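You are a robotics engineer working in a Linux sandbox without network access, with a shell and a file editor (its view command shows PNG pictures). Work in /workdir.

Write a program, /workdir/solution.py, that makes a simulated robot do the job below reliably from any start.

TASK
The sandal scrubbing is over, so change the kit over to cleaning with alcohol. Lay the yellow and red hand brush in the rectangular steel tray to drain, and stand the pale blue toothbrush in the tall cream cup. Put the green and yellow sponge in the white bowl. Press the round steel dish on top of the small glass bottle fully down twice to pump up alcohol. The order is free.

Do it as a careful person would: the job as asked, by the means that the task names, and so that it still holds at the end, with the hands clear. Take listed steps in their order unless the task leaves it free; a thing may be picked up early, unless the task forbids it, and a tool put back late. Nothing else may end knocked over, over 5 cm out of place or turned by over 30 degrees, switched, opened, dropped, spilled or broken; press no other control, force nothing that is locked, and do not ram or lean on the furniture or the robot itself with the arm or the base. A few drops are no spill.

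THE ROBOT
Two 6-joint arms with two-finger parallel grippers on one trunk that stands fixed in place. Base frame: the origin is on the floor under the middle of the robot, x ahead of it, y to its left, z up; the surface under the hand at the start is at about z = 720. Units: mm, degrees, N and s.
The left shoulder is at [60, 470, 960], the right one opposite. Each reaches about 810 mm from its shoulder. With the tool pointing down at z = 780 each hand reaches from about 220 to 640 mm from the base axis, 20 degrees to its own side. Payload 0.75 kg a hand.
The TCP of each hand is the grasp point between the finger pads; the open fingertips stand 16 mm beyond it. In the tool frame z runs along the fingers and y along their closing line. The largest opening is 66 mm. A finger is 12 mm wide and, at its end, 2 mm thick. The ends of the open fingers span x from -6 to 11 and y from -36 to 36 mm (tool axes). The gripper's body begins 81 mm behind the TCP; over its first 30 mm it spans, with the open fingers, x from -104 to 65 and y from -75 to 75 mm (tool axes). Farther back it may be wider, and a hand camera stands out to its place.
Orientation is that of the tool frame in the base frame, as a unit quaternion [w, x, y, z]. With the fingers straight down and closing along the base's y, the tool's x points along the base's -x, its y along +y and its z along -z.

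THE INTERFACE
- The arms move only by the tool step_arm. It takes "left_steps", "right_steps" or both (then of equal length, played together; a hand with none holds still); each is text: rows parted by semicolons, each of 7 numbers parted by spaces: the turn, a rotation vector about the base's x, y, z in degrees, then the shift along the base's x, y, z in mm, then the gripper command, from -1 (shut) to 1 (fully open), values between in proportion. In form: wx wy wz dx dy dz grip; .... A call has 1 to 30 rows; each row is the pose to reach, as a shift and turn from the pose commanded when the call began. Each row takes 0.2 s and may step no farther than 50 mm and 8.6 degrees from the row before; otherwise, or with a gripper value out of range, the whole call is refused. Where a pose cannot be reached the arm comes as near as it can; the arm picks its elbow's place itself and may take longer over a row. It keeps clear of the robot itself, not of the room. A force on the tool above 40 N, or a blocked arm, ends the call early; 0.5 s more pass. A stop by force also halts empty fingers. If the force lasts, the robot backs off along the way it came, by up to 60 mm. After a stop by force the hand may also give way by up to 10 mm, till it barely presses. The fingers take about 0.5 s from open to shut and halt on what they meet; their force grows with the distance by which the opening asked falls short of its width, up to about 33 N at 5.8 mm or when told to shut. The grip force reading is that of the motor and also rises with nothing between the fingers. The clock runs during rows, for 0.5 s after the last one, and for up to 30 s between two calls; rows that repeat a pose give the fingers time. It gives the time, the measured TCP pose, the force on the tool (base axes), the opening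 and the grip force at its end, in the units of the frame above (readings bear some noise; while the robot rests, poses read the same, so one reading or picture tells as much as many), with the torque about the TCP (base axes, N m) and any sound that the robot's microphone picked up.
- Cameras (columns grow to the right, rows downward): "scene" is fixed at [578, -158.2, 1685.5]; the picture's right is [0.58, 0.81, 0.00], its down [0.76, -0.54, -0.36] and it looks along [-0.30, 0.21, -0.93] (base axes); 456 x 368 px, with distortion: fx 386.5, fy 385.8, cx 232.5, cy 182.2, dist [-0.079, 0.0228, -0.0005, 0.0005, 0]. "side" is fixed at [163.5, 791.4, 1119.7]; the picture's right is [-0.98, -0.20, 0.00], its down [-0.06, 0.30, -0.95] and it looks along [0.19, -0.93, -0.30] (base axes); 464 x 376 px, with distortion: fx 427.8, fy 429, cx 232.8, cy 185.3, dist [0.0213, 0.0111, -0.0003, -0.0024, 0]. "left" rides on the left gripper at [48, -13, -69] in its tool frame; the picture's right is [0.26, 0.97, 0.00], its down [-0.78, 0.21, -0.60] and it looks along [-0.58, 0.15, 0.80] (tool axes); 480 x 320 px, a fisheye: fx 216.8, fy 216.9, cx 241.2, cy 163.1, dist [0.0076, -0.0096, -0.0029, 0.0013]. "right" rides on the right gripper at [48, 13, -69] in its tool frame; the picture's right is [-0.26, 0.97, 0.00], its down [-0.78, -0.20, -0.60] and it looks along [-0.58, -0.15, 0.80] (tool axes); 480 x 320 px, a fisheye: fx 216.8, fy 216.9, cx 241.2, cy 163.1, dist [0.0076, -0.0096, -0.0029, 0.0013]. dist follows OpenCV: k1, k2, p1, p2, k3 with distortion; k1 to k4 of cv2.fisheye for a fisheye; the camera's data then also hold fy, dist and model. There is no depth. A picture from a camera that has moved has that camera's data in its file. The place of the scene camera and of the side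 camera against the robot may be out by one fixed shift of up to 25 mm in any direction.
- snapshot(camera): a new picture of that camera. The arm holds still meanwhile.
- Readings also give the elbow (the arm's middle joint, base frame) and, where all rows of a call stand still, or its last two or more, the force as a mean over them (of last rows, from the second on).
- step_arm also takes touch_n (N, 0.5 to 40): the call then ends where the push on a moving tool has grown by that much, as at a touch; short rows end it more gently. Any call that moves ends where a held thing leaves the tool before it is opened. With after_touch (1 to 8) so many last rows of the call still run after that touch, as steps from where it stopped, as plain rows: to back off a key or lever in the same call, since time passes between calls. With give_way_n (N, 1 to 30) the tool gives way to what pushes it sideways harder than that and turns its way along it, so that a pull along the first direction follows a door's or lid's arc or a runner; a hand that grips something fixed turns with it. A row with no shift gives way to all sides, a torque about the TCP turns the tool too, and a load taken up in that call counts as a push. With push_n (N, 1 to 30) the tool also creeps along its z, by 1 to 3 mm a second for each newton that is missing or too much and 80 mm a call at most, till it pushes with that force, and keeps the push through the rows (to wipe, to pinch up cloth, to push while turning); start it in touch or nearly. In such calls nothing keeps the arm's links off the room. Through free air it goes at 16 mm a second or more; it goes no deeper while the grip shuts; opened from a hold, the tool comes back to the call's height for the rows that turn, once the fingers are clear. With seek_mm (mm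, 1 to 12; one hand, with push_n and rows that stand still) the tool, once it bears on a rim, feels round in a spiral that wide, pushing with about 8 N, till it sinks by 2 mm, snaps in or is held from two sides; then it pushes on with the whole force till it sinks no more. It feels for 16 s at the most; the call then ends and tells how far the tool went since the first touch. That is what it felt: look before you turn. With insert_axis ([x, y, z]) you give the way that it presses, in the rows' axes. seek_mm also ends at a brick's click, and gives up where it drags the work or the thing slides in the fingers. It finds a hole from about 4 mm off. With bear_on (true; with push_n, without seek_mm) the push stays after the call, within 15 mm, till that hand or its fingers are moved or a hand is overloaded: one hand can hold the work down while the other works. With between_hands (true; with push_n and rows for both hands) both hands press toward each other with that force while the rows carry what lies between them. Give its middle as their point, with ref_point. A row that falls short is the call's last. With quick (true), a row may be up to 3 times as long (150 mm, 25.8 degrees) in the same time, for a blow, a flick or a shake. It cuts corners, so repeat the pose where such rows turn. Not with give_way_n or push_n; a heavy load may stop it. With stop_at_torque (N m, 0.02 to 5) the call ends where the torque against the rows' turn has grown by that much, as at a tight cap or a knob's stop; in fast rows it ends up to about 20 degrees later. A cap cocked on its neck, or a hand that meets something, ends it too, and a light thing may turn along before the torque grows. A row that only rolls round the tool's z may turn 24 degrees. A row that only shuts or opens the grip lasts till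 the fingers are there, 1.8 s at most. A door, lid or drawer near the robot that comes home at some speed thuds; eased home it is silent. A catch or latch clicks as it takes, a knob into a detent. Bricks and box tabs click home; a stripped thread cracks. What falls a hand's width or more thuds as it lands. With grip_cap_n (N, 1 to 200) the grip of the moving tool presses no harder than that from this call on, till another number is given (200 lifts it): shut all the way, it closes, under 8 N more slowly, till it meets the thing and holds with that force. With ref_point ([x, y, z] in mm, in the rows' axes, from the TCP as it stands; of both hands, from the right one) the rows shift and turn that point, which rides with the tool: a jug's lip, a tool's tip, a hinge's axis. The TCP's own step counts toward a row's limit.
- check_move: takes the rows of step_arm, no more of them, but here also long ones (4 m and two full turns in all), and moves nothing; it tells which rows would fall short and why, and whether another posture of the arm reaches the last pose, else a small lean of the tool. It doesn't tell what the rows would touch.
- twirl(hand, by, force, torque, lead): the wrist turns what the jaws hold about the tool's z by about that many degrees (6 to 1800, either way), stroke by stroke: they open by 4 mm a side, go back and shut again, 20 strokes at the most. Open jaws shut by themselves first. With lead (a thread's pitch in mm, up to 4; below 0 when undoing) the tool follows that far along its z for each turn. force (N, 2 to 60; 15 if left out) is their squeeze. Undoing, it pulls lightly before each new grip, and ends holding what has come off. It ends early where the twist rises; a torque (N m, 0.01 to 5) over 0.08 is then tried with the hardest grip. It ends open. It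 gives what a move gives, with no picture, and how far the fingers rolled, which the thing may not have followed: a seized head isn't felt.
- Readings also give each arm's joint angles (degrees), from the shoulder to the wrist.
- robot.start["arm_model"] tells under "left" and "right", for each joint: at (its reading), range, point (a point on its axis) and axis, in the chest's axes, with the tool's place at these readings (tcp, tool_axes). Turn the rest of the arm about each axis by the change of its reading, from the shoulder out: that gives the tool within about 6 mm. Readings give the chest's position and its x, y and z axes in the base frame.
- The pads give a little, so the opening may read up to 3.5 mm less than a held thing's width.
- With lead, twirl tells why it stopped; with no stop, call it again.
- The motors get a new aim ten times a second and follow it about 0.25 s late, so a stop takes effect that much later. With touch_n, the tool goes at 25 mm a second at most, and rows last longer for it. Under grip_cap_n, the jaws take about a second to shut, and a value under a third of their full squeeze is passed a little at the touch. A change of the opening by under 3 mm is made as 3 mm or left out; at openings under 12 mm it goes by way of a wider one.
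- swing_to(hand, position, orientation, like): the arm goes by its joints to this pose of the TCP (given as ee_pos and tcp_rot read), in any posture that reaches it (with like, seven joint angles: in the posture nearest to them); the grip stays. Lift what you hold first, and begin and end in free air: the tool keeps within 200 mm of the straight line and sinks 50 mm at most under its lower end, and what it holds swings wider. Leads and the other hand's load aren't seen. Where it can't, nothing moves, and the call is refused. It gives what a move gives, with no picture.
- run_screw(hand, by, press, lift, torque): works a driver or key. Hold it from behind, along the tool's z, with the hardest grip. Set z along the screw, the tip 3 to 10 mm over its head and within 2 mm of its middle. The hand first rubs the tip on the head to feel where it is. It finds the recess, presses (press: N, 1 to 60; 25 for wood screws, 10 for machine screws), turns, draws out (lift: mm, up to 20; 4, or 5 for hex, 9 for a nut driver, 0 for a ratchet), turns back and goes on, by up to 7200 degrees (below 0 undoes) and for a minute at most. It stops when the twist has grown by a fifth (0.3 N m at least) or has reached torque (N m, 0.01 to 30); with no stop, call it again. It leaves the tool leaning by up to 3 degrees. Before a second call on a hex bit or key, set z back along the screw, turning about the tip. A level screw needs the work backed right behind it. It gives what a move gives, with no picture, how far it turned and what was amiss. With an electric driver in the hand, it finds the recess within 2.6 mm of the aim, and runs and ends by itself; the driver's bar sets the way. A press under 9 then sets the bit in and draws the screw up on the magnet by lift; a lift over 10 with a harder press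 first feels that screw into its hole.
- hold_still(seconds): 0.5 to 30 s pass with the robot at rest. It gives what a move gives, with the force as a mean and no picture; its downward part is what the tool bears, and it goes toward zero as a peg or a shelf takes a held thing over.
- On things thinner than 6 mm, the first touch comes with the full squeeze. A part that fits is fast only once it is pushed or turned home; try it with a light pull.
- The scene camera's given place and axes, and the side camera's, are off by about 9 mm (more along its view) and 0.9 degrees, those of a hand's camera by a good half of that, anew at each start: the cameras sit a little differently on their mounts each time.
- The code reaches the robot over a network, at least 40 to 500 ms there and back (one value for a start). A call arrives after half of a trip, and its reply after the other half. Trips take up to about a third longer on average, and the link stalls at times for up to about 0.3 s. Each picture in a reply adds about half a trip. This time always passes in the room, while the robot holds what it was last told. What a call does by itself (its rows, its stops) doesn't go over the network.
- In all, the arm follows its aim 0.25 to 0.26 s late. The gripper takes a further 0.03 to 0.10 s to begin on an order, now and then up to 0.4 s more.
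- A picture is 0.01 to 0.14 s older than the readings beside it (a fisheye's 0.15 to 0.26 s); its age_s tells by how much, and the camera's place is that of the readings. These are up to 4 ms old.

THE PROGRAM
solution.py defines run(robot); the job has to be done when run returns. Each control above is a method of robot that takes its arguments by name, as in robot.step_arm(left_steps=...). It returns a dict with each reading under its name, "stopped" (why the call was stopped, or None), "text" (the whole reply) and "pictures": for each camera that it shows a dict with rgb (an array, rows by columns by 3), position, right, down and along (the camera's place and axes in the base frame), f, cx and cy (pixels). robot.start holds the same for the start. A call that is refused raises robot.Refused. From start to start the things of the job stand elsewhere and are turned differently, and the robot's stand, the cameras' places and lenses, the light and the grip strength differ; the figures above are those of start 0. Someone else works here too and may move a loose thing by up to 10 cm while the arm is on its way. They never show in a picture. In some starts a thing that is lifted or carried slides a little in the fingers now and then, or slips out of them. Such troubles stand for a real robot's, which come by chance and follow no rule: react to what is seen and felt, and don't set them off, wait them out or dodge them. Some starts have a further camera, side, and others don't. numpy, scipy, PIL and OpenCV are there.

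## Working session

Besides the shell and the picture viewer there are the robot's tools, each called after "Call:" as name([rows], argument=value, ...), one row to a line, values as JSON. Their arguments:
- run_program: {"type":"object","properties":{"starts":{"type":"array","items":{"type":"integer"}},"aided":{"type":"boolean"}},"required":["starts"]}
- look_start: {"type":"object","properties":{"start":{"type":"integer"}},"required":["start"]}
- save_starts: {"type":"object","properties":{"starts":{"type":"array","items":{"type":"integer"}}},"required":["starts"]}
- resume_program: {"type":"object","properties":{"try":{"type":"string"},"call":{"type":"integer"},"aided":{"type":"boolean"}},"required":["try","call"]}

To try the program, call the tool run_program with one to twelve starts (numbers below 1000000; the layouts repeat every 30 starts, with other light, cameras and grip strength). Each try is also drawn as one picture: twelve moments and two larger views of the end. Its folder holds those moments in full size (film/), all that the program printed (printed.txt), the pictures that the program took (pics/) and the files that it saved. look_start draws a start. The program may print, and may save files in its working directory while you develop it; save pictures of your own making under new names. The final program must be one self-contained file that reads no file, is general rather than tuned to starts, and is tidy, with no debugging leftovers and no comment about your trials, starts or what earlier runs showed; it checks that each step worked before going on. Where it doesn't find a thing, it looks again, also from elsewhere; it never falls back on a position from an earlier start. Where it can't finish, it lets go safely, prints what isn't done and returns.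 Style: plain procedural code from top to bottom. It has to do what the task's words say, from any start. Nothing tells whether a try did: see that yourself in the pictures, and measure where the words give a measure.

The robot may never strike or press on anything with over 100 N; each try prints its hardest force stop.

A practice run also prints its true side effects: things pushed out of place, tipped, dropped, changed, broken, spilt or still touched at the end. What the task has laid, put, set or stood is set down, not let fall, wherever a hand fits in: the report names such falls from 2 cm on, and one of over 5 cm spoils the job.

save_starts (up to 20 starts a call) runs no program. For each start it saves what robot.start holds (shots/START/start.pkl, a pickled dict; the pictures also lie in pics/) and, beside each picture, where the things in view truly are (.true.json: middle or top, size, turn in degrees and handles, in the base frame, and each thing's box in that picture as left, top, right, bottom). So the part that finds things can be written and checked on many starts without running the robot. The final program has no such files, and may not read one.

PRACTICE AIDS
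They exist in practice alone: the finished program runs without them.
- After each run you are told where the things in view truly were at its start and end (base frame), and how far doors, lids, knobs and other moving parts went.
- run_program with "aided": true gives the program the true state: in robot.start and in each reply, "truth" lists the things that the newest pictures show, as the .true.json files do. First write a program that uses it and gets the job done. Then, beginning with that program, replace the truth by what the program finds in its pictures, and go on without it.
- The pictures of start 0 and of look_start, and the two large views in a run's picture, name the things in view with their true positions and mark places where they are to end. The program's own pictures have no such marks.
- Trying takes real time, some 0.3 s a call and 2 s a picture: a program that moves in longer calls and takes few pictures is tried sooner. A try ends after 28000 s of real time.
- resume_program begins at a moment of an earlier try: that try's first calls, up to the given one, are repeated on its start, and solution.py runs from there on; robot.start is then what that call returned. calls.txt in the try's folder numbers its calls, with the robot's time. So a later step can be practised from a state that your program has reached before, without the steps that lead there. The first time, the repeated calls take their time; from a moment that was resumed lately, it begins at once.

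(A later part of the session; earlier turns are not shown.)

```bash
cd /workdir && cat src/c_vision.py src/d_motion.py
```

```text
# ---------------------------------------------------------------- pictures

def project(picture, camera, points):
    """Pixels of points in a fisheye picture."""
    local = (points - camera[0]) @ camera[1]
    radius = np.hypot(local[..., 0], local[..., 1]) + 1e-9
    angle = np.arctan2(radius, local[..., 2])
    scale = angle * np.polyval([*picture["dist"][3::-1], 1], np.minimum(angle, 1.4) ** 2) / radius
    return local[..., :2] * scale[..., None] * [picture["f"], picture["fy"]] + [picture["cx"], picture["cy"]]


def project_edge(picture, camera, points, tangents):
    """Pixels of points on an edge, and the edge's normals in the picture."""
    pixels = project(picture, camera, points)
    return pixels, unit(project(picture, camera, points + 0.2 * tangents) - pixels) @ [[0, 1], [-1, 0]]


def sample(image, pixels):
    return map_coordinates(image, [pixels[..., 1], pixels[..., 0]], order=1, mode="nearest")


def contrast(kind, inner, middle, outer):
    """How strongly three values across an edge show that kind of edge."""
    if kind == "ridge":
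        return middle - np.maximum(inner, outer)
    if kind == "valley":
        return np.minimum(inner, outer) - middle
    return {"rise": inner - outer, "fall": outer - inner, "any": np.abs(inner - outer)}[kind]


def nearest_edges(image, kind, pixels, normals, reach):
    """The strongest edge within reach along each normal: its pixel and its contrast."""
    offsets = np.arange(-reach - 0.5, reach + 0.6, 0.5)
    across = normals[:, None] * (2.0 if kind in ("ridge", "valley") else 1.25)
    line = pixels[:, None] + normals[:, None] * offsets[:, None]
    score = contrast(kind, sample(image, line - across), sample(image, line), sample(image, line + across))
    best = 1 + (score * (1 - 0.3 * (offsets / reach) ** 2))[:, 1:-1].argmax(1)
    before, peak, after = (score[np.arange(len(best)), best + d] for d in (-1, 0, 1))
    shift = np.clip(0.5 * (before - after) / np.minimum(before - 2 * peak + after, -1e-6), -1, 1)
    return pixels + normals * (offsets[best] + 0.5 * shift)[:, None], peak


def slopes(function, at, step=0.01):
    """A function's value and its Jacobian."""
    value = function(at)
    return value, np.array([(function(at + d) - value) / step for d in np.eye(len(at)) * step]).T


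def calibrate_mount(hand, picture):
    """Places the hand camera on the tool by the outline of the open fingers in this and earlier pictures."""
    state["outlines"][hand].append(np.minimum(picture["rgb"].max(2), 130))
    image = cv2.GaussianBlur(np.max(state["outlines"][hand], 0).astype(np.float32), (0, 0), 0.6)
    place, axes = forward(hand, joints(hand))
    given = axes.T @ (picture["position"] - place)
    u, _, v = np.linalg.svd(axes.T @ np.array([picture["right"], picture["down"], picture["along"]]).T)
    points, tangents = [], []
    for corners, side in zip(FINGER_EDGES, (SIDE[hand], -SIDE[hand])):
        corners = (corners + [0, width(hand) / 2, 0]) * [1, side, 1]
        for a, b, count in zip(corners, corners[1:], (12, 5, 12)):
            points += [a + (b - a) * t for t in (np.arange(count) + 0.8) / (count + 0.6)]
            tangents += [unit(b - a) * side] * count
    points, tangents = np.array(points), np.array(tangents)
    shift = np.zeros(3)
    for reach in (24, 18, 12, 7, 4, 3, 2.5):
        pixels, normals = project_edge(picture, (given + shift, u @ v), points, tangents)
        found, strength = nearest_edges(image, "fall", pixels, normals, reach)
        good = (strength > 18) & (sample(image, found - 3 * normals) < 70)
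        for _ in range(3):
            miss, slope = slopes(lambda s: ((project(picture, (given + s, u @ v), points) - found) * normals).sum(1),
                                 shift)
            weight = good / (1 + (6 * miss / reach) ** 2)
            shift -= np.linalg.solve(slope.T @ (slope * weight[:, None]) + np.eye(3) / 25,
                                     slope.T @ (miss * weight) + shift / 25)
    state["mount"][hand] = (given + shift, u @ v)


def paint_out(mask, picture, camera, points):
    """Blanks the convex hull of these points in a mask."""
    pixels = np.clip(project(picture, camera, points), -2000, 2000).astype(np.int32)
    cv2.fillConvexPoly(mask, cv2.convexHull(pixels), 0)


def bulk_points(name, frame):
    """Points round the foot and the top of a thing that has this frame."""
    rim = rounded(*BULK[name][:3], 12.0)[0]
    return frame[0] + np.vstack([np.c_[rim, np.full(len(rim), z)] for z in (0, BULK[name][3])]) @ frame[1].T


def take_view(hand):
    """A picture of a hand camera, its colour channels and the part that the fingers and their load leave free."""
    picture = state["robot"].snapshot(camera=hand)["pictures"][hand]
    if len(state["outlines"][hand]) < 4 and width(hand) > 64 and not state["held"][hand]:
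        calibrate_mount(hand, picture)
    rgb = picture["rgb"].astype(np.float32)
    rows, columns = np.indices(rgb.shape[:2])
    free = (np.hypot(columns - picture["cx"], rows - picture["cy"]) < 230).astype(np.uint8)
    free[[0, -1]] = 0
    cuts = np.array([[[x, y + width(hand) / 2, z] for x in (x0, x1) for y in (y0, y1)]
                     for z, x0, x1, y0, y1 in FINGER_CUTS])
    for side in (1, -1):
        for a, b in zip(cuts, cuts[1:]):
            paint_out(free, picture, mount_pose(hand), np.vstack([a, b]) * [1, side, 1])
    if state["held"][hand]:
        paint_out(free, picture, mount_pose(hand), bulk_points(state["held"][hand], invert(state["grasp"][hand])))
    free = cv2.erode(free, np.ones((5, 5), np.uint8))
    camera = camera_pose(hand)
    grid = np.array([[x, y, TABLE] for x in range(260, 560, 8) for y in range(-520, 520, 8)], float)
    pixels = project(picture, camera, grid)
    pixels = pixels[sample(free, pixels) > 0].astype(int)
    colours = rgb[pixels[:, 1], pixels[:, 0]]
    colours = colours[(np.ptp(colours, axis=1) < 0.25 * colours.mean(1)) & (colours.mean(1) > 55)]
    if len(colours) > 40 or hand not in state["white"]:
        state["white"][hand] = np.median(colours, 0) if len(colours) else np.full(3, 120.0)
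    red, green, blue = cv2.split(cv2.GaussianBlur(rgb / state["white"][hand], (0, 0), 0.6).astype(np.float32))
    light = (red + green + blue) / 3
    deep_blue = cv2.dilate(np.uint8(blue - red > 0.36), np.ones((7, 7), np.uint8))
    channels = dict(light=light, green=2 * np.minimum(green - red, green - blue).clip(0), warm=0.6 * (red - blue),
                    red=np.minimum(red - green, 2.5 * (red - green) - 1.5 * (red - blue)).clip(0),
                    blue=(blue - red).clip(0) * (1 + light) * (1 - deep_blue),
                    teal=cv2.GaussianBlur((green - red).clip(-0.05, 0.12), (0, 0), 0.8))
    return dict(hand=hand, picture=picture, free=free, channels=channels)


def free_for(view, name):
    """The part of a picture in which nothing is known to stand in front of this thing."""
    free = view["free"].copy()
    camera = camera_pose(view["hand"])
    for other in state["known"] - {name}:
        nearer = np.linalg.norm(where(other)[:2] - camera[0][:2]) < np.linalg.norm(where(name)[:2] - camera[0][:2])
        if BULK[other][3] > 50 and (BULK[name][3] < 50 or nearer):
            paint_out(free, view["picture"], camera, bulk_points(other, frame_of(other)))
    for other, frame in state["placed"].items():
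        paint_out(free, view["picture"], camera, bulk_points(other, frame))
    return free


def edge_points(group, pose, lens):
    """An outline's points and tangents in the base frame, and which of them show to a camera at this place."""
    turn = rot([0, 0, pose[2]])[:2, :2]
    points, normals = group["points"] @ turn.T + pose[:2], group["normals"] @ turn.T
    slant = ((lens[:2] - points) * normals).sum(1) / max(lens[2] - group["far"], 1.0)
    slant = slant.clip(-8, 8)
    height = group["far"] + (group["near"] - group["far"]) * np.clip(0.5 + 4 * slant, 0, 1)
    return (np.c_[points, height], np.c_[-normals[:, 1], normals[:, 0], np.zeros(len(points))],
            (slant > group["slants"][0]) & (slant < group["slants"][1]))


def search(view, name, free, middle, half, yaws):
    """Slides a thing's outline over a top view of the table; gives the pose that fits best."""
    camera = camera_pose(view["hand"])
    cell = 1 if name == "pump" else 2
    border = int(np.hypot(*BULK[name][:2])) // 2 * 2 + 4
    half = np.ceil(np.asarray(half) / 2).astype(int) * 2
    xs, ys = (middle[k] + np.arange(-half[k] - border, half[k] + border + cell) for k in (0, 1))
    layers = []
    for group in state["edges"][name]:
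        plane = np.stack([*np.meshgrid(xs, ys, indexing="ij"), np.zeros((len(xs), len(ys)))], -1)
        pixels = project(view["picture"], camera, plane + UP * (group["far"] + group["near"]) / 2).astype(np.float32)
        top = cv2.remap(view["channels"][group["channel"]], pixels, None, cv2.INTER_LINEAR)
        seen = cv2.remap(free, pixels, None, cv2.INTER_NEAREST).astype(np.float32)
        gap = float(np.clip((camera[0][2] - group["far"]) / 95, 1.5, 4.0))
        maps = []
        for k in range(16):
            dx, dy = gap * heading(22.5 * k)[:2]
            inner, outer = (cv2.warpAffine(top, np.array([[1, 0, s * dy], [0, 1, s * dx]]), top.shape[::-1])
                            for s in (1, -1))
            strength = np.clip(contrast(group["kind"], inner, top, outer) / group["least"] - 0.5, 0, 1)
            strength = cv2.dilate(strength * seen, np.ones((cell + 1, cell + 1), np.uint8))
            slant = (camera[0] - plane) @ heading(22.5 * k) / (camera[0][2] - group["far"])
            shown = (slant > group["slants"][0]) & (slant < group["slants"][1])
            maps.append(np.ascontiguousarray(((strength - 0.35) * seen * shown)[::cell, ::cell]))
        layers.append(maps)
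    rows, columns = 2 * half // cell + 1
    best = (-np.inf, None)
    for yaw in yaws:
        turn = rot([0, 0, yaw])[:2, :2]
        total = np.zeros((rows, columns), np.float32)
        for group, maps in zip(state["edges"][name], layers):
            normals = group["normals"] @ turn.T
            bins = np.round(np.degrees(np.arctan2(normals[:, 1], normals[:, 0])) / 22.5).astype(int) % 16
            for (i, j), k in zip(np.round((group["points"] @ turn.T + border) / cell).astype(int), bins):
                total += maps[k][i:i + rows, j:j + columns]
        i, j = np.unravel_index(total.argmax(), total.shape)
        if total[i, j] > best[0]:
            best = (total[i, j], np.array([middle[0] - half[0] + i * cell, middle[1] - half[1] + j * cell, yaw]))
    return best[1]


def match(view, name, free, camera, pose, reach):
    """Edges of the picture near a thing's outline: for each point its pixel, normal and flags."""
    parts = []
    for group in state["edges"][name]:
        points, tangents, shown = edge_points(group, pose, camera[0])
        pixels, normals = project_edge(view["picture"], camera, points, tangents)
        found, strength = nearest_edges(view["channels"][group["channel"]], group["kind"], pixels, normals, reach)
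        seen = shown & (sample(free, pixels) > 0) & (sample(free, found) > 0)
        parts.append((found, normals, shown, seen, seen & (strength > group["least"])))
    return [np.concatenate(column) for column in zip(*parts)]


def misses(view, name, camera, pose, matched):
    """How many pixels each outline point lies off the edge that it was matched with."""
    points = np.vstack([edge_points(group, pose, camera[0])[0] for group in state["edges"][name]])
    return ((project(view["picture"], camera, points) - matched[0]) * matched[1]).sum(1)


def refine(view, slots, sightings):
    """Fits the given entries of the estimate to the edges matched for each thing; changes nothing."""
    prior, mean = state["mean"], state["mean"].copy()
    information = np.linalg.inv(state["cov"])
    sightings = dict(sightings)
    for reach in (0, 0, 4, 2.5, 2):
        def all_misses(values):
            trial = mean.copy()
            trial[slots] = values
            camera = camera_pose(view["hand"], trial)
            return np.concatenate([misses(view, name, camera, trial[SLOT[name]], matched)
                                   for name, (_, matched) in sightings.items()])
        if reach:
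            camera = camera_pose(view["hand"], mean)
            sightings = {name: (free, match(view, name, free, camera, mean[SLOT[name]], reach))
                         for name, (free, _) in sightings.items()}
        miss, slope = slopes(all_misses, mean[slots])
        weight = np.concatenate([matched[4] * 60 / len(matched[4]) for _, matched in sightings.values()])
        weight = weight / (1 + (4 * miss / reach) ** 2) if reach else weight
        normal, gradient = information.copy(), information @ (mean - prior)
        normal[np.ix_(slots, slots)] += slope.T @ (slope * weight[:, None])
        gradient[slots] += slope.T @ (miss * weight)
        mean -= np.linalg.solve(normal, gradient)
    return mean, np.linalg.inv(normal), sightings


def align(view, name, free, placing, spread):
    """Fits the few values by which placing() gives a camera and a thing's pose.

    Gives them, the matched edges, the share of the outline that is seen and the share of that which fits."""
    values, spread = np.zeros(len(spread)), np.array(spread, float)
    for reach in (5, 3, 2):
        matched = match(view, name, free, *placing(values), reach)
        for _ in range(2):
            miss, slope = slopes(lambda v: misses(view, name, *placing(v), matched), values)
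            weight = matched[4] / (1 + (3 * miss / reach) ** 2)
            values -= np.linalg.solve(slope.T @ (slope * weight[:, None]) + np.diag(spread ** -2),
                                      slope.T @ (miss * weight) + values / spread ** 2)
    shown, seen, fits = matched[2], matched[3], matched[4] & (np.abs(miss) < (1.0 if exact(name) else 1.6))
    return values, (*matched[:4], fits), seen.sum() / max(shown.sum(), 1), fits.sum() / max(seen.sum(), 1)


def sight(view, name, free, pose):
    """Fits a thing's outline from a rough pose: its pose, matched edges, share seen and share that fits."""
    lens, lens_axes = camera_pose(view["hand"])
    pivot = np.r_[pose[:2], TABLE]

    def placing(values):
        leaned = combine((pivot + UP * values[5], rot([values[3], values[4], 0])), (lens - pivot, lens_axes))
        return leaned, pose + values[:3]

    doubt = np.sqrt(np.diag(state["cov"])[SLOT[view["hand"]][3:6]]).mean()
    values, *rest = align(view, name, free, placing, [10, 10, 10, 0.3 + doubt, 0.3 + doubt, 2 + 3 * doubt])
    return pose + values[:3], *rest


def share_in_view(view, name, free):
    """How much of a known thing's outline should show in a picture."""
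    camera = camera_pose(view["hand"])
    points, _, shown = (np.concatenate(column) for column in
                        zip(*[edge_points(group, where(name), camera[0]) for group in state["edges"][name]]))
    if not shown.any() or np.linalg.norm(points.mean(0) - camera[0]) > SIGHT[name]:
< truncated lines 269-288 >
...me, free)
        if share < least:
            return None
        doubt = np.sqrt(np.diag(state["cov"])[SLOT[view["hand"]][3:5]].sum())
        room = 10 + 0.04 * doubt * np.linalg.norm(lens - np.r_[where(name)[:2], TABLE])
        turns = np.arange(-9, 10, 3) if SYMMETRY[name] else np.zeros(1)
        poses = (where(name), search(view, name, free, where(name)[:2], (room, room), where(name)[2] + turns))
        near = max((sight(view, name, free, pose) for pose in poses), key=lambda found: found[2] * found[3] ** 2)
        near = near if near[2] > 0.8 * least and near[3] > FAIR_FIT[name] else None
        if share < 0.6 or (near and near[3] > GOOD_FIT[name] + 0.12):
            return near
        middle, half = where(name)[:2], (130, 130)
    wide = sight(view, name, free, search(view, name, free, middle, half, np.arange(0, SYMMETRY[name] or 1, 4.0)))
    if (wide[2] > 0.65 and wide[3] > GOOD_FIT[name] and np.linalg.norm(lens - np.r_[wide[0][:2], TABLE]) < SIGHT[name]
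            and (not near or wide[2] * wide[3] > 1.15 * near[2] * near[3])):
        return wide
    steep = np.linalg.norm(lens[:2] - middle) < 0.6 * (lens[2] - TABLE)
    if not near and name in state["known"] and share > 0.7 and steep:
        lose(name, middle)
    if not near and wide[2] * wide[3] > state["hints"].get(name, [0.6 * GOOD_FIT[name]])[0]:
        state["hints"][name] = (wide[2] * wide[3], wide[0][:2])
    return near


def shows_flank(view):
    """Whether a flank of the cup shows where it should; from close by, the camera is too low to see the rim."""
    camera, foot = camera_pose(view["hand"]), frame_of("cup")[0]
    toward, heights = (camera[0] - foot) * [1, 1, 0], np.arange(54, 91, 3)
    for side in (1, -1):
        outward = rot(side * UP * np.degrees(np.arccos(37 / max(np.linalg.norm(toward), 40)))) @ unit(toward)
        points = foot + np.outer(heights, UP) + np.outer(32.8 + 0.055 * heights, outward)
        pixels, normals = project_edge(view["picture"], camera, points, UP)
        found, strength = nearest_edges(view["channels"]["light"], "any", pixels, normals, 10)
        offsets = ((found - pixels) * normals).sum(1)[(strength > 0.04) & (sample(view["free"], pixels) > 0)]
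        if len(offsets) and np.sum(np.abs(offsets - np.median(offsets)) < 2) >= 7:
            return True
    return False


def shows_inside(view, name):
    """Whether a picture from above shows a thing in its vessel's opening; None if the fingers are in the way."""
    (origin, frame), (*outline, height) = frame_of(GOAL[name]), BULK[GOAL[name]]
    rim = rounded(*outline, 2.0)[0]
    rings = np.array([np.c_[rim * scale, np.full(len(rim), height)] for scale in np.arange(0.3, 0.86, 0.05)])
    pixels = project(view["picture"], camera_pose(view["hand"]), origin + rings @ frame.T)
    if sample(view["free"], pixels).mean() < 0.98:
        return None
    warm, light, teal = (sample(view["channels"][channel], pixels) for channel in ("warm", "light", "teal"))
    # The wet sponge is as pale as the bowl, but it hides the greenish water and its edges cut across the rings.
    water = np.percentile(teal[:7], 70) - np.percentile(teal[-2:], 30)
    steps = np.abs(np.roll(light, 2, 1) - 2 * light + np.roll(light, -2, 1)) / np.median(light)
    say('cover', name, [round(float(np.mean(m)), 3) for m in (warm > 0.3, warm < -0.015, steps > 0.08, water)])
    return bool({"brush": np.mean(warm > 0.3) > 0.22, "toothbrush": np.mean(warm < -0.015) > 0.05,
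                 "sponge": np.mean(teal > 0.11) > 0.3 or (water < 0.02 and np.mean(steps > 0.08) > 0.015)}[name])


def look(hand, target=None):
    """Brings the estimate up to date with a picture of this hand's camera; gives the things that it shows."""
    forget(SLOT[hand][12:], 0, HAND_SPREAD[12:])
    state["cov"] += np.diag(DRIFT ** 2)
    view = take_view(hand)
    sightings = {}
    for name in THINGS:
        if name in state["placed"] or name in state["held"].values():
            continue
        free = free_for(view, name)
        found = recognise(view, name, free, GLIMPSE if name == target else 0.3)
        if not found:
            continue
        sightings[name] = (free, found[1])
        moved = name not in state["known"] or np.abs(found[0] - where(name)).max() > 45
        if not moved:
            change = refine(view, np.r_[SLOT[hand], SLOT[name]], {name: sightings[name]})[0] - state["mean"]
            moved = change @ np.linalg.solve(state["cov"], change) > 25
        if moved:
            forget(SLOT[name], found[0], [60, 60, 20])
    if sightings:
        slots = np.concatenate([SLOT[hand], *(SLOT[name] for name in sightings)])
        state["mean"], state["cov"], _ = refine(view, slots, sightings)
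        state["known"] |= set(sightings)
    state["view"] = view
    return set(sightings)


# ---------------------------------------------------------------- moving the soft arms

GIVE = np.array([0.3, 0.38, 0.2, 0.7, 0.38, 2.0])  # degrees that each joint yields per N m


def levers(hand, q):
    """For each joint, the tool's shift in metres and its turn for one radian."""
    place, axes = forward(hand, q)
    moved = [forward(hand, q + change) for change in np.eye(6) * 0.01]
    return np.array([np.r_[(p - place) / 1000 / np.radians(0.01), rotvec(a @ axes.T) / 0.01] for p, a in moved])


def force(hand):
    reading = state["reading"]
    return np.array(reading.get(hand + "_mean force", reading[hand + "_ft_force"]), float)


def torques(hand):
    """What the motors give beyond the arm's weight."""
    q = joints(hand)
    lever = forward(hand, q)[1][:, 2] * HAND_LENGTH / 1000
    return -levers(hand, q) @ np.r_[force(hand), state["reading"][hand + "_moment"] - np.cross(lever, force(hand))]


def friction(q, change):
    """The torques that it takes to move the joints on by this change."""
    reach = UPPER_ARM * np.sin(np.radians(q[1] + ARM_BEND)) + FOREARM * np.sin(np.radians(q[1] + q[2]))
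    shoulder = 0.3 + 0.0034 * reach if change[1] > 0 else 0.35 + 0.007 * reach
    elbow = (1.7 if change[2] > 0 else 2.1) * np.sin(np.radians(q[1] + q[2]))
    return np.array([0.35, shoulder, elbow, 0.09, 0.33, 0.04]) * np.clip(change / 0.08, -1, 1)


def grips(hand, name):
    """Whether the fingers' opening and force tell that they hold this thing."""
    return WIDTHS[name][0] < width(hand) < WIDTHS[name][1] and state["reading"][hand + "_grasp_force"] > 1.5


def command(hand, aims, last=None):
    """Sends joint aims as rows of poses, starting from the last aim or the one that the motors' torques show."""
    last = joints(hand) + GIVE * torques(hand) if last is None else last
    poses = [forward(hand, last)]
    for aim in aims:
        place, axes = forward(hand, aim)
        count = int(max(np.linalg.norm(place - poses[-1][0]) / 44, np.linalg.norm(rotvec(axes @ poses[-1][1].T)) / 7.5))
        poses += [forward(hand, q) for q in np.linspace(last, aim, count + 2)[1:]]
        last = aim
    grip = state["opening"][hand] / 33 - 1
    for first in range(0, len(poses) - 1, 30):
        (origin, frame), *part = poses[first:first + 31]
        rows = [[*rotvec(axes @ frame.T), *(place - origin), grip] for place, axes in part]
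        text = ";".join(" ".join(f"{number:.3f}" for number in row) for row in rows)
        note(state["robot"].step_arm(**{hand + "_steps": text}))
        name = state["held"][hand]
        if name and not grips(hand, name):
            state["held"][hand] = None
            lose(name, tool_pose(hand)[0])
            raise Trouble(f"the {name} slipped out of the fingers")
        if state["reading"]["stopped"]:
            return False
    return True


def follow(hand, path):
    """Takes the joints along a list of readings, allowing for their friction; then eases off."""
    path = np.clip(path, *LIMITS.T)
    drag = [GIVE * friction(q, q - before) for q, before in zip(path, [joints(hand), *path])]
    aims = [q + lead for q, lead in zip(path, drag)]
    return command(hand, aims + [aims[-1]] + [path[-1] + 0.6 * drag[-1]] * 2)


def trace(hand, poses, step):
    """Moves the tool straight from pose to pose, by at most this many millimetres a row."""
    path = []
    for (start, frame), (place, axes) in zip([tool_pose(hand), *poses], poses):
        turn = rotvec(axes @ frame.T)
        count = 1 + int(max(np.linalg.norm(place - start) / step, np.linalg.norm(turn) / min(step, 6)))
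        path += [joints_for(hand, start + (place - start) * t, rot(turn * t) @ frame)
                 for t in np.arange(1, count + 1) / count]
    return follow(hand, path)


def line(hand, place, axes, step=25.0):
    return trace(hand, [(place, axes)], step)


def settle(hand, place, axes, tolerance=1.5, step=25.0):
    """Moves straight to a pose and corrects till the readings agree, or till that helps no more.

    The shoulder sticks on tiny moves, so the other joints make those."""
    before = np.inf
    for number in range(5):
        shift, turn = place - tool_pose(hand)[0], rotvec(axes @ tool_pose(hand)[1].T)
        off, askew = np.linalg.norm(shift), np.linalg.norm(turn)
        if (off < tolerance and askew < 2 + tolerance) or (number > 2 and off > before - 0.3):
            break
        before = off
        change = joints_for(hand, place, axes) - joints(hand)
        if abs(change[1]) < (1.0 if number else 0.55) and np.abs(change).max() < 5:
            weights = np.array([1, 1, 1, 0.07, 0.07, 0.07])
            others = (levers(hand, joints(hand)) * weights * np.array([[1], [0], [1], [1], [1], [1]])).T
            change = np.linalg.lstsq(others, np.r_[np.degrees(shift / 1000), turn] * weights, rcond=None)[0]
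            follow(hand, [joints(hand) + change])
        else:
            line(hand, place, axes, step)
    return np.linalg.norm(tool_pose(hand)[0] - place) < 3 + 2 * tolerance


def set_opening(hand, opening, rows=6):
    """Opens or shuts the fingers where the tool stands."""
    if opening != state["opening"][hand]:
        state["opening"][hand] = float(opening)
        command(hand, [joints(hand) + 0.5 * GIVE * torques(hand)] * rows)


# ---------------------------------------------------------------- keeping clear

def box(low, high, step=13.0):
    """Points on the faces of a box."""
    ticks = [np.linspace(a, b, 2 + int((b - a) / step)) for a, b in zip(low, high)]
    points = np.stack(np.meshgrid(*ticks), -1).reshape(-1, 3)
    return points[((points == low) | (points == high)).any(1)]


BODY = np.vstack([box((-25, -75, -105), (30, 75, -81)), box((30, -25, -90), (66, 25, -67)),
                  box((-110, -25, -135), (-30, 25, -92))])
FINGER = np.vstack([np.linspace(a, b, 8) for a, b in zip(*[
    [[x, y, z] for z, x0, x1, y0, y1 in cuts for x in (x0, (x0 + x1) / 2, x1) for y in (y0, y1)]
    for cuts in (FINGER_CUTS[:-1], FINGER_CUTS[1:])])])
PLATFORM = (200.0, 835.0)  # front edge and top of the robot's own stand


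def hand_points(opening):
    finger = FINGER + [0, opening / 2, 0]
    return np.vstack([BODY, finger, finger * [1, -1, 1]])


def distance_to(name, points):
    """How far points lie outside the room that a thing takes up; of an empty vessel only the wall counts."""
    length, breadth, radius, height = BULK[name]
    origin, frame = state["placed"].get(name) or frame_of(name)
    filled = CONTENT.get(name) in state["placed"]
    points = (points - origin) @ frame
    corner = np.abs(points[:, :2]) - [length - radius, breadth - radius]
    beside = np.linalg.norm(corner.clip(0), axis=1) + corner.max(1).clip(max=0) - radius
    above = points[:, 2] - height - (95 if name == "cup" and filled else 0)
    if name in CONTENT and not filled:
        beside = np.maximum(beside, -beside - 2 + 0.15 * above.clip(max=0))
    return np.hypot(beside.clip(0), above.clip(0)) + np.maximum(beside, above).clip(max=0)


def clearance(points, ignored):
    """The least distance of these points from the robot's stand and from the things, but for the ignored ones."""
    gaps = [np.maximum(points[:, 0] - PLATFORM[0], points[:, 2] - PLATFORM[1])]
    gaps += [distance_to(name, points) for name in {*state["known"], *state["placed"]} - set(ignored)]
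    return float(np.min(gaps))


def carried_points(hand):
    """Points on the hand and on what it holds, in the tool's frame."""
    points = hand_points(max(width(hand), state["opening"][hand]))
    if state["held"][hand]:
        points = np.vstack([points, bulk_points(state["held"][hand], invert(state["grasp"][hand]))])
    return points


def raised(points, place, axes):
    """The place at or above this one at which all these points of the tool pass over everything."""
    height = 215 if "toothbrush" in state["placed"] else 125
    return np.r_[place[:2], max(place[2], TABLE + height - (points @ axes[2]).min())]


def rise(hand):
    """Lifts the tool straight up till it is clear of everything."""
    for _ in range(3):
        place, axes = tool_pose(hand)
        top = raised(carried_points(hand), place, axes)
        if top[2] < place[2] + 10 or line(hand, top, axes):
            return


def travel(hand, place, axes, tolerance=3.0):
    """Takes the tool to a pose by way of a safe height, the wrist turning the way its joints allow."""
    for _ in range(3):
        start, frame = tool_pose(hand)
        if np.linalg.norm((place - start)[:2]) < 30 and np.linalg.norm(rotvec(axes @ frame.T)) < 15:
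            return settle(hand, place, axes, tolerance)
        rise(hand)
        points = carried_points(hand)
        start, top = tool_pose(hand)[0], raised(points, place, axes)
        first, last = joints(hand), joints_for(hand, top, axes)
        count = 1 + int(max(np.linalg.norm(top - start) / 32, np.abs(last - first).max() / 6.5))
        error, path = state["mean"][SLOT[hand]], []
        for t in np.arange(1, count) / count:
            middle, turned = forward(hand, first + (last - first) * t + error[:6])
            middle[2] = start[2] + (top[2] - start[2]) * t
            path.append(joints_for(hand, raised(points, middle, turned), turned))
        if follow(hand, path + [last]):
            settle(hand, top, axes, max(tolerance, 5.0))
    raise Trouble(f"the {hand} arm was stopped on its way")


def park(hand):
    place = np.array([300.0, -420 * SIDE[hand], 1020.0])
    if np.linalg.norm(tool_pose(hand)[0] - place) > 40:
        travel(hand, place, DOWN, 25.0)


def strain(hand, place, axes, points, ignored=()):
    """How ill a pose suits a hand: by its joints' limits, there and at a safe height, and by what is near."""
    angles = np.array([joints_for(hand, at, axes) for at in (place, raised(points, place, axes))])
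    room = min((angles - LIMITS[:, 0]).min(), (LIMITS[:, 1] - angles).min())
    if room < 0:
        return np.inf
    points = place + points @ axes.T
    gap = min(clearance(points, ignored), points[:len(BODY), 2].min() - TABLE - 15)
    return 0.05 * max(15 - room, 0) ** 2 + 0.03 * max(58 - angles[:, 2].min(), 0) ** 2 + 0.2 * max(18 - gap, 0) ** 2
```

```bash
cd /workdir && cat src/e_tasks.py; cat dev/harness.py dev/build.sh
```

```text
# ---------------------------------------------------------------- finding things

def leaning(hand, spot, tilts, yaws):
    """Tool orientations that lean away from the shoulder by these tilts, each with how little it is liked."""
    outward = unit((spot - SHOULDER[hand]) * [1, 1, 0])
    for tilt, yaw in product(tilts, yaws):
        yield 0.01 * tilt ** 2 + 0.0005 * yaw ** 2, rot(np.cross(outward, UP) * tilt) @ rot([0, 0, yaw]) @ DOWN


def cheapest(choices):
    return min(choices, key=lambda choice: choice[0])


def inspect(spot, hands=HANDS, distance=270):
    """Brings the best placed hand camera over a spot of the table and looks; gives the things seen."""
    spot, choices = np.r_[spot[:2], TABLE], [(np.inf, None, None, None)]
    for hand in hands:
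        points = carried_points(hand)
        sight_line = unit(np.array([-0.2, 0.75 * SIDE[hand] if state["held"][hand] else 0, 1]))
        for cost, axes in leaning(hand, spot, range(0, 46, 9), range(-120, 121, 30)):
            place = raised(points, spot - axes @ (mount_pose(hand)[0] + distance * sight_line), axes)
            cost += strain(hand, place, axes, points) + 40 * (sight_line @ axes[2] + 1)
            choices.append((cost + 0.02 * np.linalg.norm(place - tool_pose(hand)[0]), hand, place, axes))
    _, hand, place, axes = cheapest(choices)
    if not hand:
        return set()
    park(OTHER[hand])
    travel(hand, place, axes, 12.0)
    return look(hand)


def sweep(hand, x, z, yaw):
    """Looks over a hand's half of the table from three places in a row."""
    axes = rot([0, 0, yaw * SIDE[hand]]) @ DOWN
    park(OTHER[hand])
    for y in (330, 200, 70):
        place = raised(carried_points(hand), np.array([x, -y * SIDE[hand], z]), axes)
        if reachable(hand, place, axes):
            travel(hand, place, axes, 25.0)
            look(hand)


def find(*names):
    """Looks where these things may have been glimpsed, then all over the table, till they are found."""
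    for (x, z, yaw), hand in product(((340, 990, 0), (440, 990, 0), (330, 970, 70), (450, 970, -70)), HANDS):
        for name in names:
            if name not in state["known"] and name in state["hints"]:
                inspect(state["hints"].pop(name)[1])
        if set(names) <= state["known"]:
            return
        sweep(hand, x, z, yaw)
    if not set(names) <= state["known"]:
        raise Missing(f"the {' and the '.join(set(names) - state['known'])} could not be found")


def confirm(hand, name, room):
    """Makes sure that a thing has stayed in place, as far as this hand's camera can tell."""
    before = where(name)
    if name in look(hand, name):
        if np.abs(where(name) - before)[:3 if SYMMETRY[name] else 2].max() > room:
            raise Trouble(f"the {name} has moved")
        return
    view = state["view"]
    hidden = share_in_view(view, name, free_for(view, name)) < GLIMPSE
    missed_wrongly_before = np.linalg.norm(state["doubts"].get(name, np.inf) - before[:2]) < 8
    if hidden or missed_wrongly_before or (name == "cup" and shows_flank(view)):
        state["known"].add(name)
    else:
        state["doubts"][name] = before[:2]
        lose(name, before)
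        raise Trouble(f"the {name} is not where it was")


def close_in(hand, name, pose, heights, way=UP):
    """Comes down along a way onto a pose in a thing's frame, and confirms the thing's place at each height."""
    for height in heights:
        place, axes = combine(frame_of(name), (pose[0] + way * height, pose[1]))
        if not travel(hand, place, axes, 1.0 + height / 30):
            say('NOT THERE', tool_pose(hand)[0] - place)
        confirm(hand, name, 8 + height / 8)
        say(name, height, name in LOG[-1][2]['seen'] if LOG[-1][0] == 'est' else '?', 'off', (tool_pose(hand)[0] - combine(frame_of(name), pose)[0]) @ frame_of(name)[1], width(hand))


# ---------------------------------------------------------------- choosing how to hold and to set down

# For each thing: where it may be held (x, y and yaw in its own frame, and how little that is liked),
# the tool's pitches there, how little the two ways round are liked (a load that hides its vessel is not),
# the fingertips' height, and the opening before and in the grip. The sponge is as wide as the open fingers,
# so they take it across a corner; they squeeze it only a little, or it would spring away when let go.
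HOLD = {"sponge": dict(sites=[(33, 18, 45, 0), (-33, 18, 135, 0), (-33, -18, 225, 0), (33, -18, 315, 0)],
                       pitches=(14, 7, 21, 0), flips={0: 20, 180: 0}, height=10.0, opening=66.0, shut=28.0),
        "brush": dict(sites=[(12, 0, 0, 0), (25, 0, 0, 1.5)], pitches=(0, 10, -10, 20, -20, 30, -30),
                      flips={0: 0, 180: 0}, height=7.0, opening=52.0, shut=0.0),
        "toothbrush": dict(sites=[(-10, 0, 0, 0), (5, 0, 0, 1.5), (18, 0, 0, 3), (30, 0, 0, 9)],
                           pitches=(24, 32, 16, 8, 0, -8), flips={0: 0, 180: 40}, height=-1.0, opening=30.0, shut=0.0)}
ROOM = {"tray": 5, "bowl": 5, "cup": 9}  # the gap that the hand should keep to each vessel
WORST = 150  # the cost beyond which a pose is not taken


def grasps(name):
    """Tool poses in the thing's own frame, each with how little it is liked."""
    hold = HOLD[name]
    for (x, y, yaw, cost), flip, pitch, roll in product(hold["sites"], hold["flips"], hold["pitches"], range(-12, 13, 6)):
        axes = rot([0, 0, yaw]) @ rot([roll, 0, 0]) @ rot([0, pitch, 0]) @ rot([0, 0, flip]) @ DOWN
        height = hold["height"] + 6 * abs(axes[2, 0]) + hold["opening"] / 2 * abs(axes[2, 1])
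        cost += hold["flips"][flip] + 0.01 * (pitch - hold["pitches"][0]) ** 2 + 0.3 * roll ** 2
        yield cost, (np.array([x, y, height]) - axes @ TIP, axes)


def rests(name, grasp):
    """Poses in a vessel's frame in which its thing may be let go, with how little each is liked and the way out."""
    if name == "brush":
        for flip, yaw in product((0, 180), (0, -18, 18)):
            axes = rot([0, 0, flip + yaw]) @ rot([0, 7, 0])
            yield 0.03 * abs(yaw), (axes @ [-25, 0, 0] + UP * 8, axes), UP
    elif name == "sponge":
        held_end = 0 if grasp[0][0] > 0 else 180
        for yaw, tilt in product(range(0, 360, 15), (35, 25)):
            axes = rot([0, 0, yaw]) @ rot([0, -tilt, 0]) @ rot([0, 0, held_end])
            low_edge = UP * (21 + 0.6 * (35 - tilt)) - (21 + 0.7 * (35 - tilt)) * heading(yaw)
            yield 0.3 * (35 - tilt), (low_edge + 47 * axes @ heading(held_end), axes), UP + 0.2 * heading(yaw)
    else:
        for yaw, lean, spin in product(range(0, 360, 15), (20, 12), (0, -25, 25)):
            axes = rot([0, 0, yaw]) @ rot([0, lean - 90, 0]) @ rot([spin, 0, 0])
            tail = UP * 12 - 0.75 * lean * heading(yaw)
            yield (0.2 * (20 - lean) + 0.004 * spin ** 2, (tail - axes @ [-88, 0, 4], axes),
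                   UP + lean / 110 * heading(yaw))


def best_rest(hand, name, grasp, bound=np.inf):
    """The cost, the pose and the way out with which this hand best lets the thing go, if better than the bound."""
    goal, gripper = GOAL[name], hand_points(HOLD[name]["opening"])
    points = np.vstack([gripper, bulk_points(name, invert(grasp))])
    frame, best = frame_of(goal), (bound, None, None)
    for cost, rest, way in rests(name, grasp):
        place, axes = combine(combine(frame, rest), grasp)
        cost += 0.002 * np.degrees(np.arccos(-axes[2, 2])) ** 2
        if cost < best[0] and reachable(hand, place, axes):
            cost += strain(hand, place, axes, points, (name, goal))
            gap = distance_to(goal, place + gripper @ axes.T).min()
            cost += 0.6 * max(ROOM[goal] - gap, 0) ** 2 + 60 * (gap < 2)
            best = cheapest([best, (cost, rest, way)])
    return best


def best_grasp(name):
    """The hand and the grasp with which the thing is best taken and set down, or else just taken."""
    points = hand_points(HOLD[name]["opening"])
    choices = sorted(((cost + strain(hand, *combine(frame_of(name), grasp), points, (name,)), hand, grasp)
                      for hand in HANDS for cost, grasp in grasps(name)), key=lambda choice: choice[0])
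    if choices[0][0] > WORST:
        lose(name, where(name))
        raise Trouble(f"no hand can take the {name}")
    best = (choices[0][0] + WORST, *choices[0][1:])
    for cost, hand, grasp in choices:
        if cost < best[0]:
            more, rest, _ = best_rest(hand, name, grasp, best[0] - cost)
            if rest:
                best = (cost + more, hand, grasp)
    say('plan', name, best[1], best[0], best[2][0] + best[2][1] @ TIP, rotvec(best[2][1] @ DOWN.T))
    return best[1:]


def vantage(hand, goal, place, axes):
    """The safe place nearest to this one from which the hand camera sees a vessel past what the hand holds."""
    view, rim = state["view"], edge_points(EDGES[goal][0], where(goal), place)[0]
    points, choices = carried_points(hand), []
    place = raised(points, place, axes)
    for distance, yaw in product(range(0, 151, 25), range(0, 360, 30)):
        spot = place + distance * heading(yaw)
        pixels = project(view["picture"], combine((spot, axes), mount_pose(hand)), rim)
        seen = min(sample(view["free"], pixels).mean(), 0.8)
        choices.append((distance - 400 * seen + 5 * strain(hand, spot, axes, points), spot))
    return cheapest(choices)[1]


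# ---------------------------------------------------------------- taking and setting down

def pick(name):
    """Takes a thing up; gives the hand that holds it."""
    find(name, GOAL[name])
    hand, grasp = best_grasp(name)
    park(OTHER[hand])
    set_opening(hand, HOLD[name]["opening"])
    close_in(hand, name, grasp, (110, 60, 36, 0))
    set_opening(hand, HOLD[name]["shut"], 9)
    say('width', width(hand), state["reading"][hand + "_grasp_force"])
    if not grips(hand, name):
        set_opening(hand, HOLD[name]["opening"])
        raise Trouble(f"the fingers did not close on the {name}")
    state["held"][hand], state["grasp"][hand] = name, grasp
    state["known"].discard(name)
    state["hints"].pop(name, None)
    rise(hand)
    say('width', width(hand), state["reading"][hand + "_grasp_force"])
    return hand


def let_go(hand):
    """Opens the fingers and draws them back, and off the sponge's corner; gives the frame that the thing had."""
    name, state["held"][hand] = state["held"][hand], None
    frame = combine(tool_pose(hand), invert(state["grasp"][hand]))
    set_opening(hand, HOLD[name]["opening"])
    place, axes = tool_pose(hand)
    aside = 25 * frame[1] @ unit(state["grasp"][hand][0] * [1, 1, 0]) if name == "sponge" else 0
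    line(hand, place - 45 * axes[:, 2] + aside, axes, 8)
    state["robot"].snapshot(camera=hand)
    return frame


def set_aside(hand):
    """Lays what a hand holds on a free spot of the table, near its vessel."""
    name, grasp, points = state["held"][hand], state["grasp"][hand], carried_points(hand)
    choices = []
    for x, y, yaw in product(range(300, 481, 45), range(-280, 281, 40), range(0, 360, 30)):
        frame = (np.array([x, y, TABLE + 1]), rot([0, 0, yaw]))
        place, axes = combine(frame, grasp)
        cost = strain(hand, place, axes, points) + 0.1 * np.linalg.norm(frame[0][:2] - where(GOAL[name])[:2])
        if cost < np.inf:
            cost += max(35 - clearance(bulk_points(name, frame), ()), 0) ** 2
        choices.append((cost, place, axes))
    _, place, axes = cheapest(choices)
    park(OTHER[hand])
    travel(hand, place + UP * 30, axes)
    settle(hand, place, axes, 2.0, 6)
    lose(name, let_go(hand)[0])


def put(hand, name):
    """Sets a held thing into its vessel."""
    goal, grasp = GOAL[name], state["grasp"][hand]
    find(goal)
    _, rest, way = best_rest(hand, name, grasp, 2 * WORST)
    if not rest:
        set_aside(hand)
        raise Trouble(f"the {hand} hand cannot bring the {name} to the {goal}")
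    say('rest', _, rest[0], rotvec(rest[1]))
    park(OTHER[hand])
    look(hand)
    place, axes = combine(frame_of(goal), combine(rest, grasp))
    travel(hand, vantage(hand, goal, place, axes), axes, 6.0)
    confirm(hand, goal, 25)
    say('vantage', tool_pose(hand)[0] - place, LOG[-1][2]['seen'] if LOG[-1][0] == 'est' else '?')
    depth = BULK[goal][3]
    close_in(hand, goal, combine(rest, grasp), (depth + 15, depth / 2, 0), way)
    state["placed"][name] = let_go(hand)


def lies_in(name):
    """Looks from above whether a thing is in its vessel."""
    for distance in (270, 320, 240):
        find(GOAL[name])
        if GOAL[name] in inspect(where(GOAL[name]), distance=distance):
            inside = shows_inside(state["view"], name)
            if inside is not None:
                return inside
    return False


def holder(name):
    return next((hand for hand in HANDS if state["held"][hand] == name), None)


def stow(name):
    """Gets a thing into its vessel, unless it is there already."""
    goal = GOAL[name]
    outside = name in state["known"] and np.linalg.norm((where(name) - where(goal))[:2]) > 40
    if not holder(name) and not outside and lies_in(name):
        state["known"].discard(name)
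        state["placed"].setdefault(name, frame_of(goal))
        return
    state["placed"].pop(name, None)
    put(holder(name) or pick(name), name)
    recover()
    if not lies_in(name):
        raise Trouble(f"the {name} is not seen in the {goal}")


# ---------------------------------------------------------------- pumping

DISH = np.array([0.0, 0.0, 99.0])  # the middle of the pump's dish, from the bottle's foot
STROKE = 6.0


def press(hand, place, axes):
    """Presses with more and more force till the dish sinks no farther; gives how far it sank."""
    q = joints_for(hand, place - UP * 2, axes)
    touch = q + GIVE * friction(q, q - joints(hand))
    last, heights = None, []
    for newtons in (0, 6, 12, 16, 20, 24, 27, 30, 33, 36):
        aim = touch - GIVE * levers(hand, q)[:, 2] * newtons
        going, last = command(hand, [aim] * 4, last), aim
        say(newtons, 'tip', tool_pose(hand)[0] - place, 'F', force(hand))
        if not going:
            break
        heights.append(tool_pose(hand)[0][2])
        sunk = heights[0] - heights[-1]
        if sunk > 2 * STROKE or (sunk > STROKE - 1 and heights[-3:][0] - heights[-1] < 0.6):
            break
    line(hand, place + UP * 16, axes, 5)
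    return heights[0] - min(heights) if heights else 0.0


def pump(name):
    """Presses the dish fully down till that has been done twice."""
    if state["strokes"] == 2:
        return
    find(name)
    spot = frame_of(name)[0] + DISH
    _, hand, axes = cheapest((3 * cost + strain(hand, spot - axes @ TIP, axes, hand_points(0), (name,)), hand, axes)
                             for hand in HANDS
                             for cost, axes in leaning(hand, spot, range(0, 21, 5), range(-90, 91, 45)))
    park(OTHER[hand])
    set_opening(hand, 0)
    heights = (110, 55, 25, 8)
    while state["strokes"] < 2:
        close_in(hand, name, combine(invert((np.zeros(3), frame_of(name)[1])), (DISH - axes @ TIP, axes)), heights)
        sunk = press(hand, frame_of(name)[0] + DISH - axes @ TIP, axes)
        say('sunk', sunk)
        if not STROKE - 2.5 < sunk < 2 * STROKE:
            raise Trouble(f"the pump's dish sank by {sunk:.1f} mm")
        state["strokes"] += 1
        heights = (25, 8)
    recover()


# ---------------------------------------------------------------- the job

def recover():
    """Lifts both hands clear and opens those that hold nothing."""
    for hand in HANDS:
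        rise(hand)
        if not state["held"][hand]:
            set_opening(hand, 66)


def attempt(step, *arguments, tries=5):
    """Takes a step till it works; gives None, or else what went wrong last."""
    for number in range(tries):
        try:
            if number:
                recover()
            return step(*arguments)
        except (Trouble, state["robot"].Refused) as trouble:
            print(trouble)
            reason = str(trouble)
            if isinstance(trouble, Missing):
                break
    return reason


def survey():
    for hand in HANDS:
        park(hand)
        look(hand)
    for hand in HANDS:
        sweep(hand, 320, 1000, 0)


def run(robot):
    begin(robot)
    attempt(survey)
    undone = {}
    # The second round checks that everything still holds, and makes up for what does not.
    for name in ("sponge", "pump", "brush", "toothbrush") * 2:
        ckpt(name)
        undone[name] = attempt(pump if name == "pump" else stow, name)
        if holder(name):
            attempt(set_aside, holder(name))
        attempt(recover)
    for hand in HANDS:
        attempt(park, hand)
    for name, reason in undone.items():
        if reason:
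            print(f"Not done with the {name}: {reason}.")


# ---- development only
import pickle, traceback, time
np.set_printoptions(suppress=True, linewidth=200, precision=1)
LOG = []
class Proxy:
    def __init__(self, robot): self.r = robot; self.start = robot.start; self.Refused = robot.Refused; LOG.append(('start', {}, robot.start))
    def __getattr__(self, name):
        def call(**k):
            out = getattr(self.r, name)(**k); LOG.append((name, k, out))
            if out.get('stopped'): say('STOPPED', out['stopped'])
            for l in out.get('text', '').split('\n'):
                if 'sound' in l or 'hear' in l: say('SOUND', l)
            return out
        return call
def ncalls(): return sum(e[0] not in ('start', 'say', 'est', 'ckpt') for e in LOG)
def say(*a):
    t = f'[{ncalls()}] ' + ' '.join(str(np.round(x, 1)) if isinstance(x, (float, np.ndarray)) else str(x) for x in a); LOG.append(('say', t, None))
import copy
def ckpt(tag=''):
    LOG.append(("ckpt", ncalls(), copy.deepcopy({k: v for k, v in state.items() if k not in ("robot", "view")}))); say('CKPT', tag)
def restore(robot, run, n):
    k = 0; state["opening"] = {}
    for e in pickle.load(open(f'/workdir/runs/{run}/log.pkl', 'rb')):
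        if e[0] == 'ckpt': state.update(e[2])
        elif e[0] == 'est':
            if e[1] in HANDS: state.update({q: v for q, v in e[2].items() if q in ('mean', 'cov', 'known', 'held', 'grasp', 'placed')})
        elif e[0] not in ('start', 'say'):
            k += 1
            if k > n: break
            if e[0] == 'step_arm':
                note(e[2])
                for h in HANDS:
                    if h + '_steps' in e[1]: state['opening'][h] = 33 * (1 + float(e[1][h + '_steps'].split()[-1]))
    state['robot'] = robot; ckpt()
def truth(name, *cams):
    for c in cams or ('scene',):
        for t in state['robot'].snapshot(camera=c).get('truth', []):
            if name in t['name']: return {q: t[q] for q in t if q in ('centre', 'yaw', 'tilt', 'top_z', 'corners')}
_look = look
def look(hand, *a):
    known = set(state['known']); before = {n: where(n) for n in known}
    out = _look(hand, *a)
    LOG.append(('est', hand, dict(mean=state['mean'].copy(), cov=state['cov'].copy(), placed=dict(state['placed']), target=a and a[0], cam=camera_pose(hand), tool=tool_pose(hand), seen=out, known=set(state['known']), held=dict(state['held']), grasp=dict(state['grasp']))))
    if known - state['known']: say('LOST', known - state['known'])
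    for n in known & state['known']:
        d = where(n) - before[n]
        if np.linalg.norm(d[:2]) > 12: say('JUMP', n, d)
    return out
_follow = follow
def follow(hand, path, *a, **k):
    q, t = joints(hand), torques(hand); out = _follow(hand, path, *a, **k)
    LOG.append(('est', 'follow', dict(hand=hand, q=q, t=t, path=np.array(path), q1=joints(hand), t1=torques(hand)))); return out
_run = run
_print = print
def print(*a): say('PRINT', *a); _print(*a)
def run(robot):
    t = time.time()
    try: (experiment if 'experiment' in globals() else _run)(Proxy(robot))
    except BaseException: _print(traceback.format_exc()[-900:]); say(traceback.format_exc())
    finally:
        say('real time', round(time.time() - t)); pickle.dump(LOG, open('log.pkl', 'wb'))
#!/bin/bash
# usage: build.sh [experiment file] | build.sh final
cd /workdir
if [ "$1" = final ]; then cat src/[a-z]_*.py > solution.py; else cat src/[a-z]_*.py dev/harness.py $1 > solution.py; fi
python3 -m py_compile solution.py && rm -rf __pycache__
```

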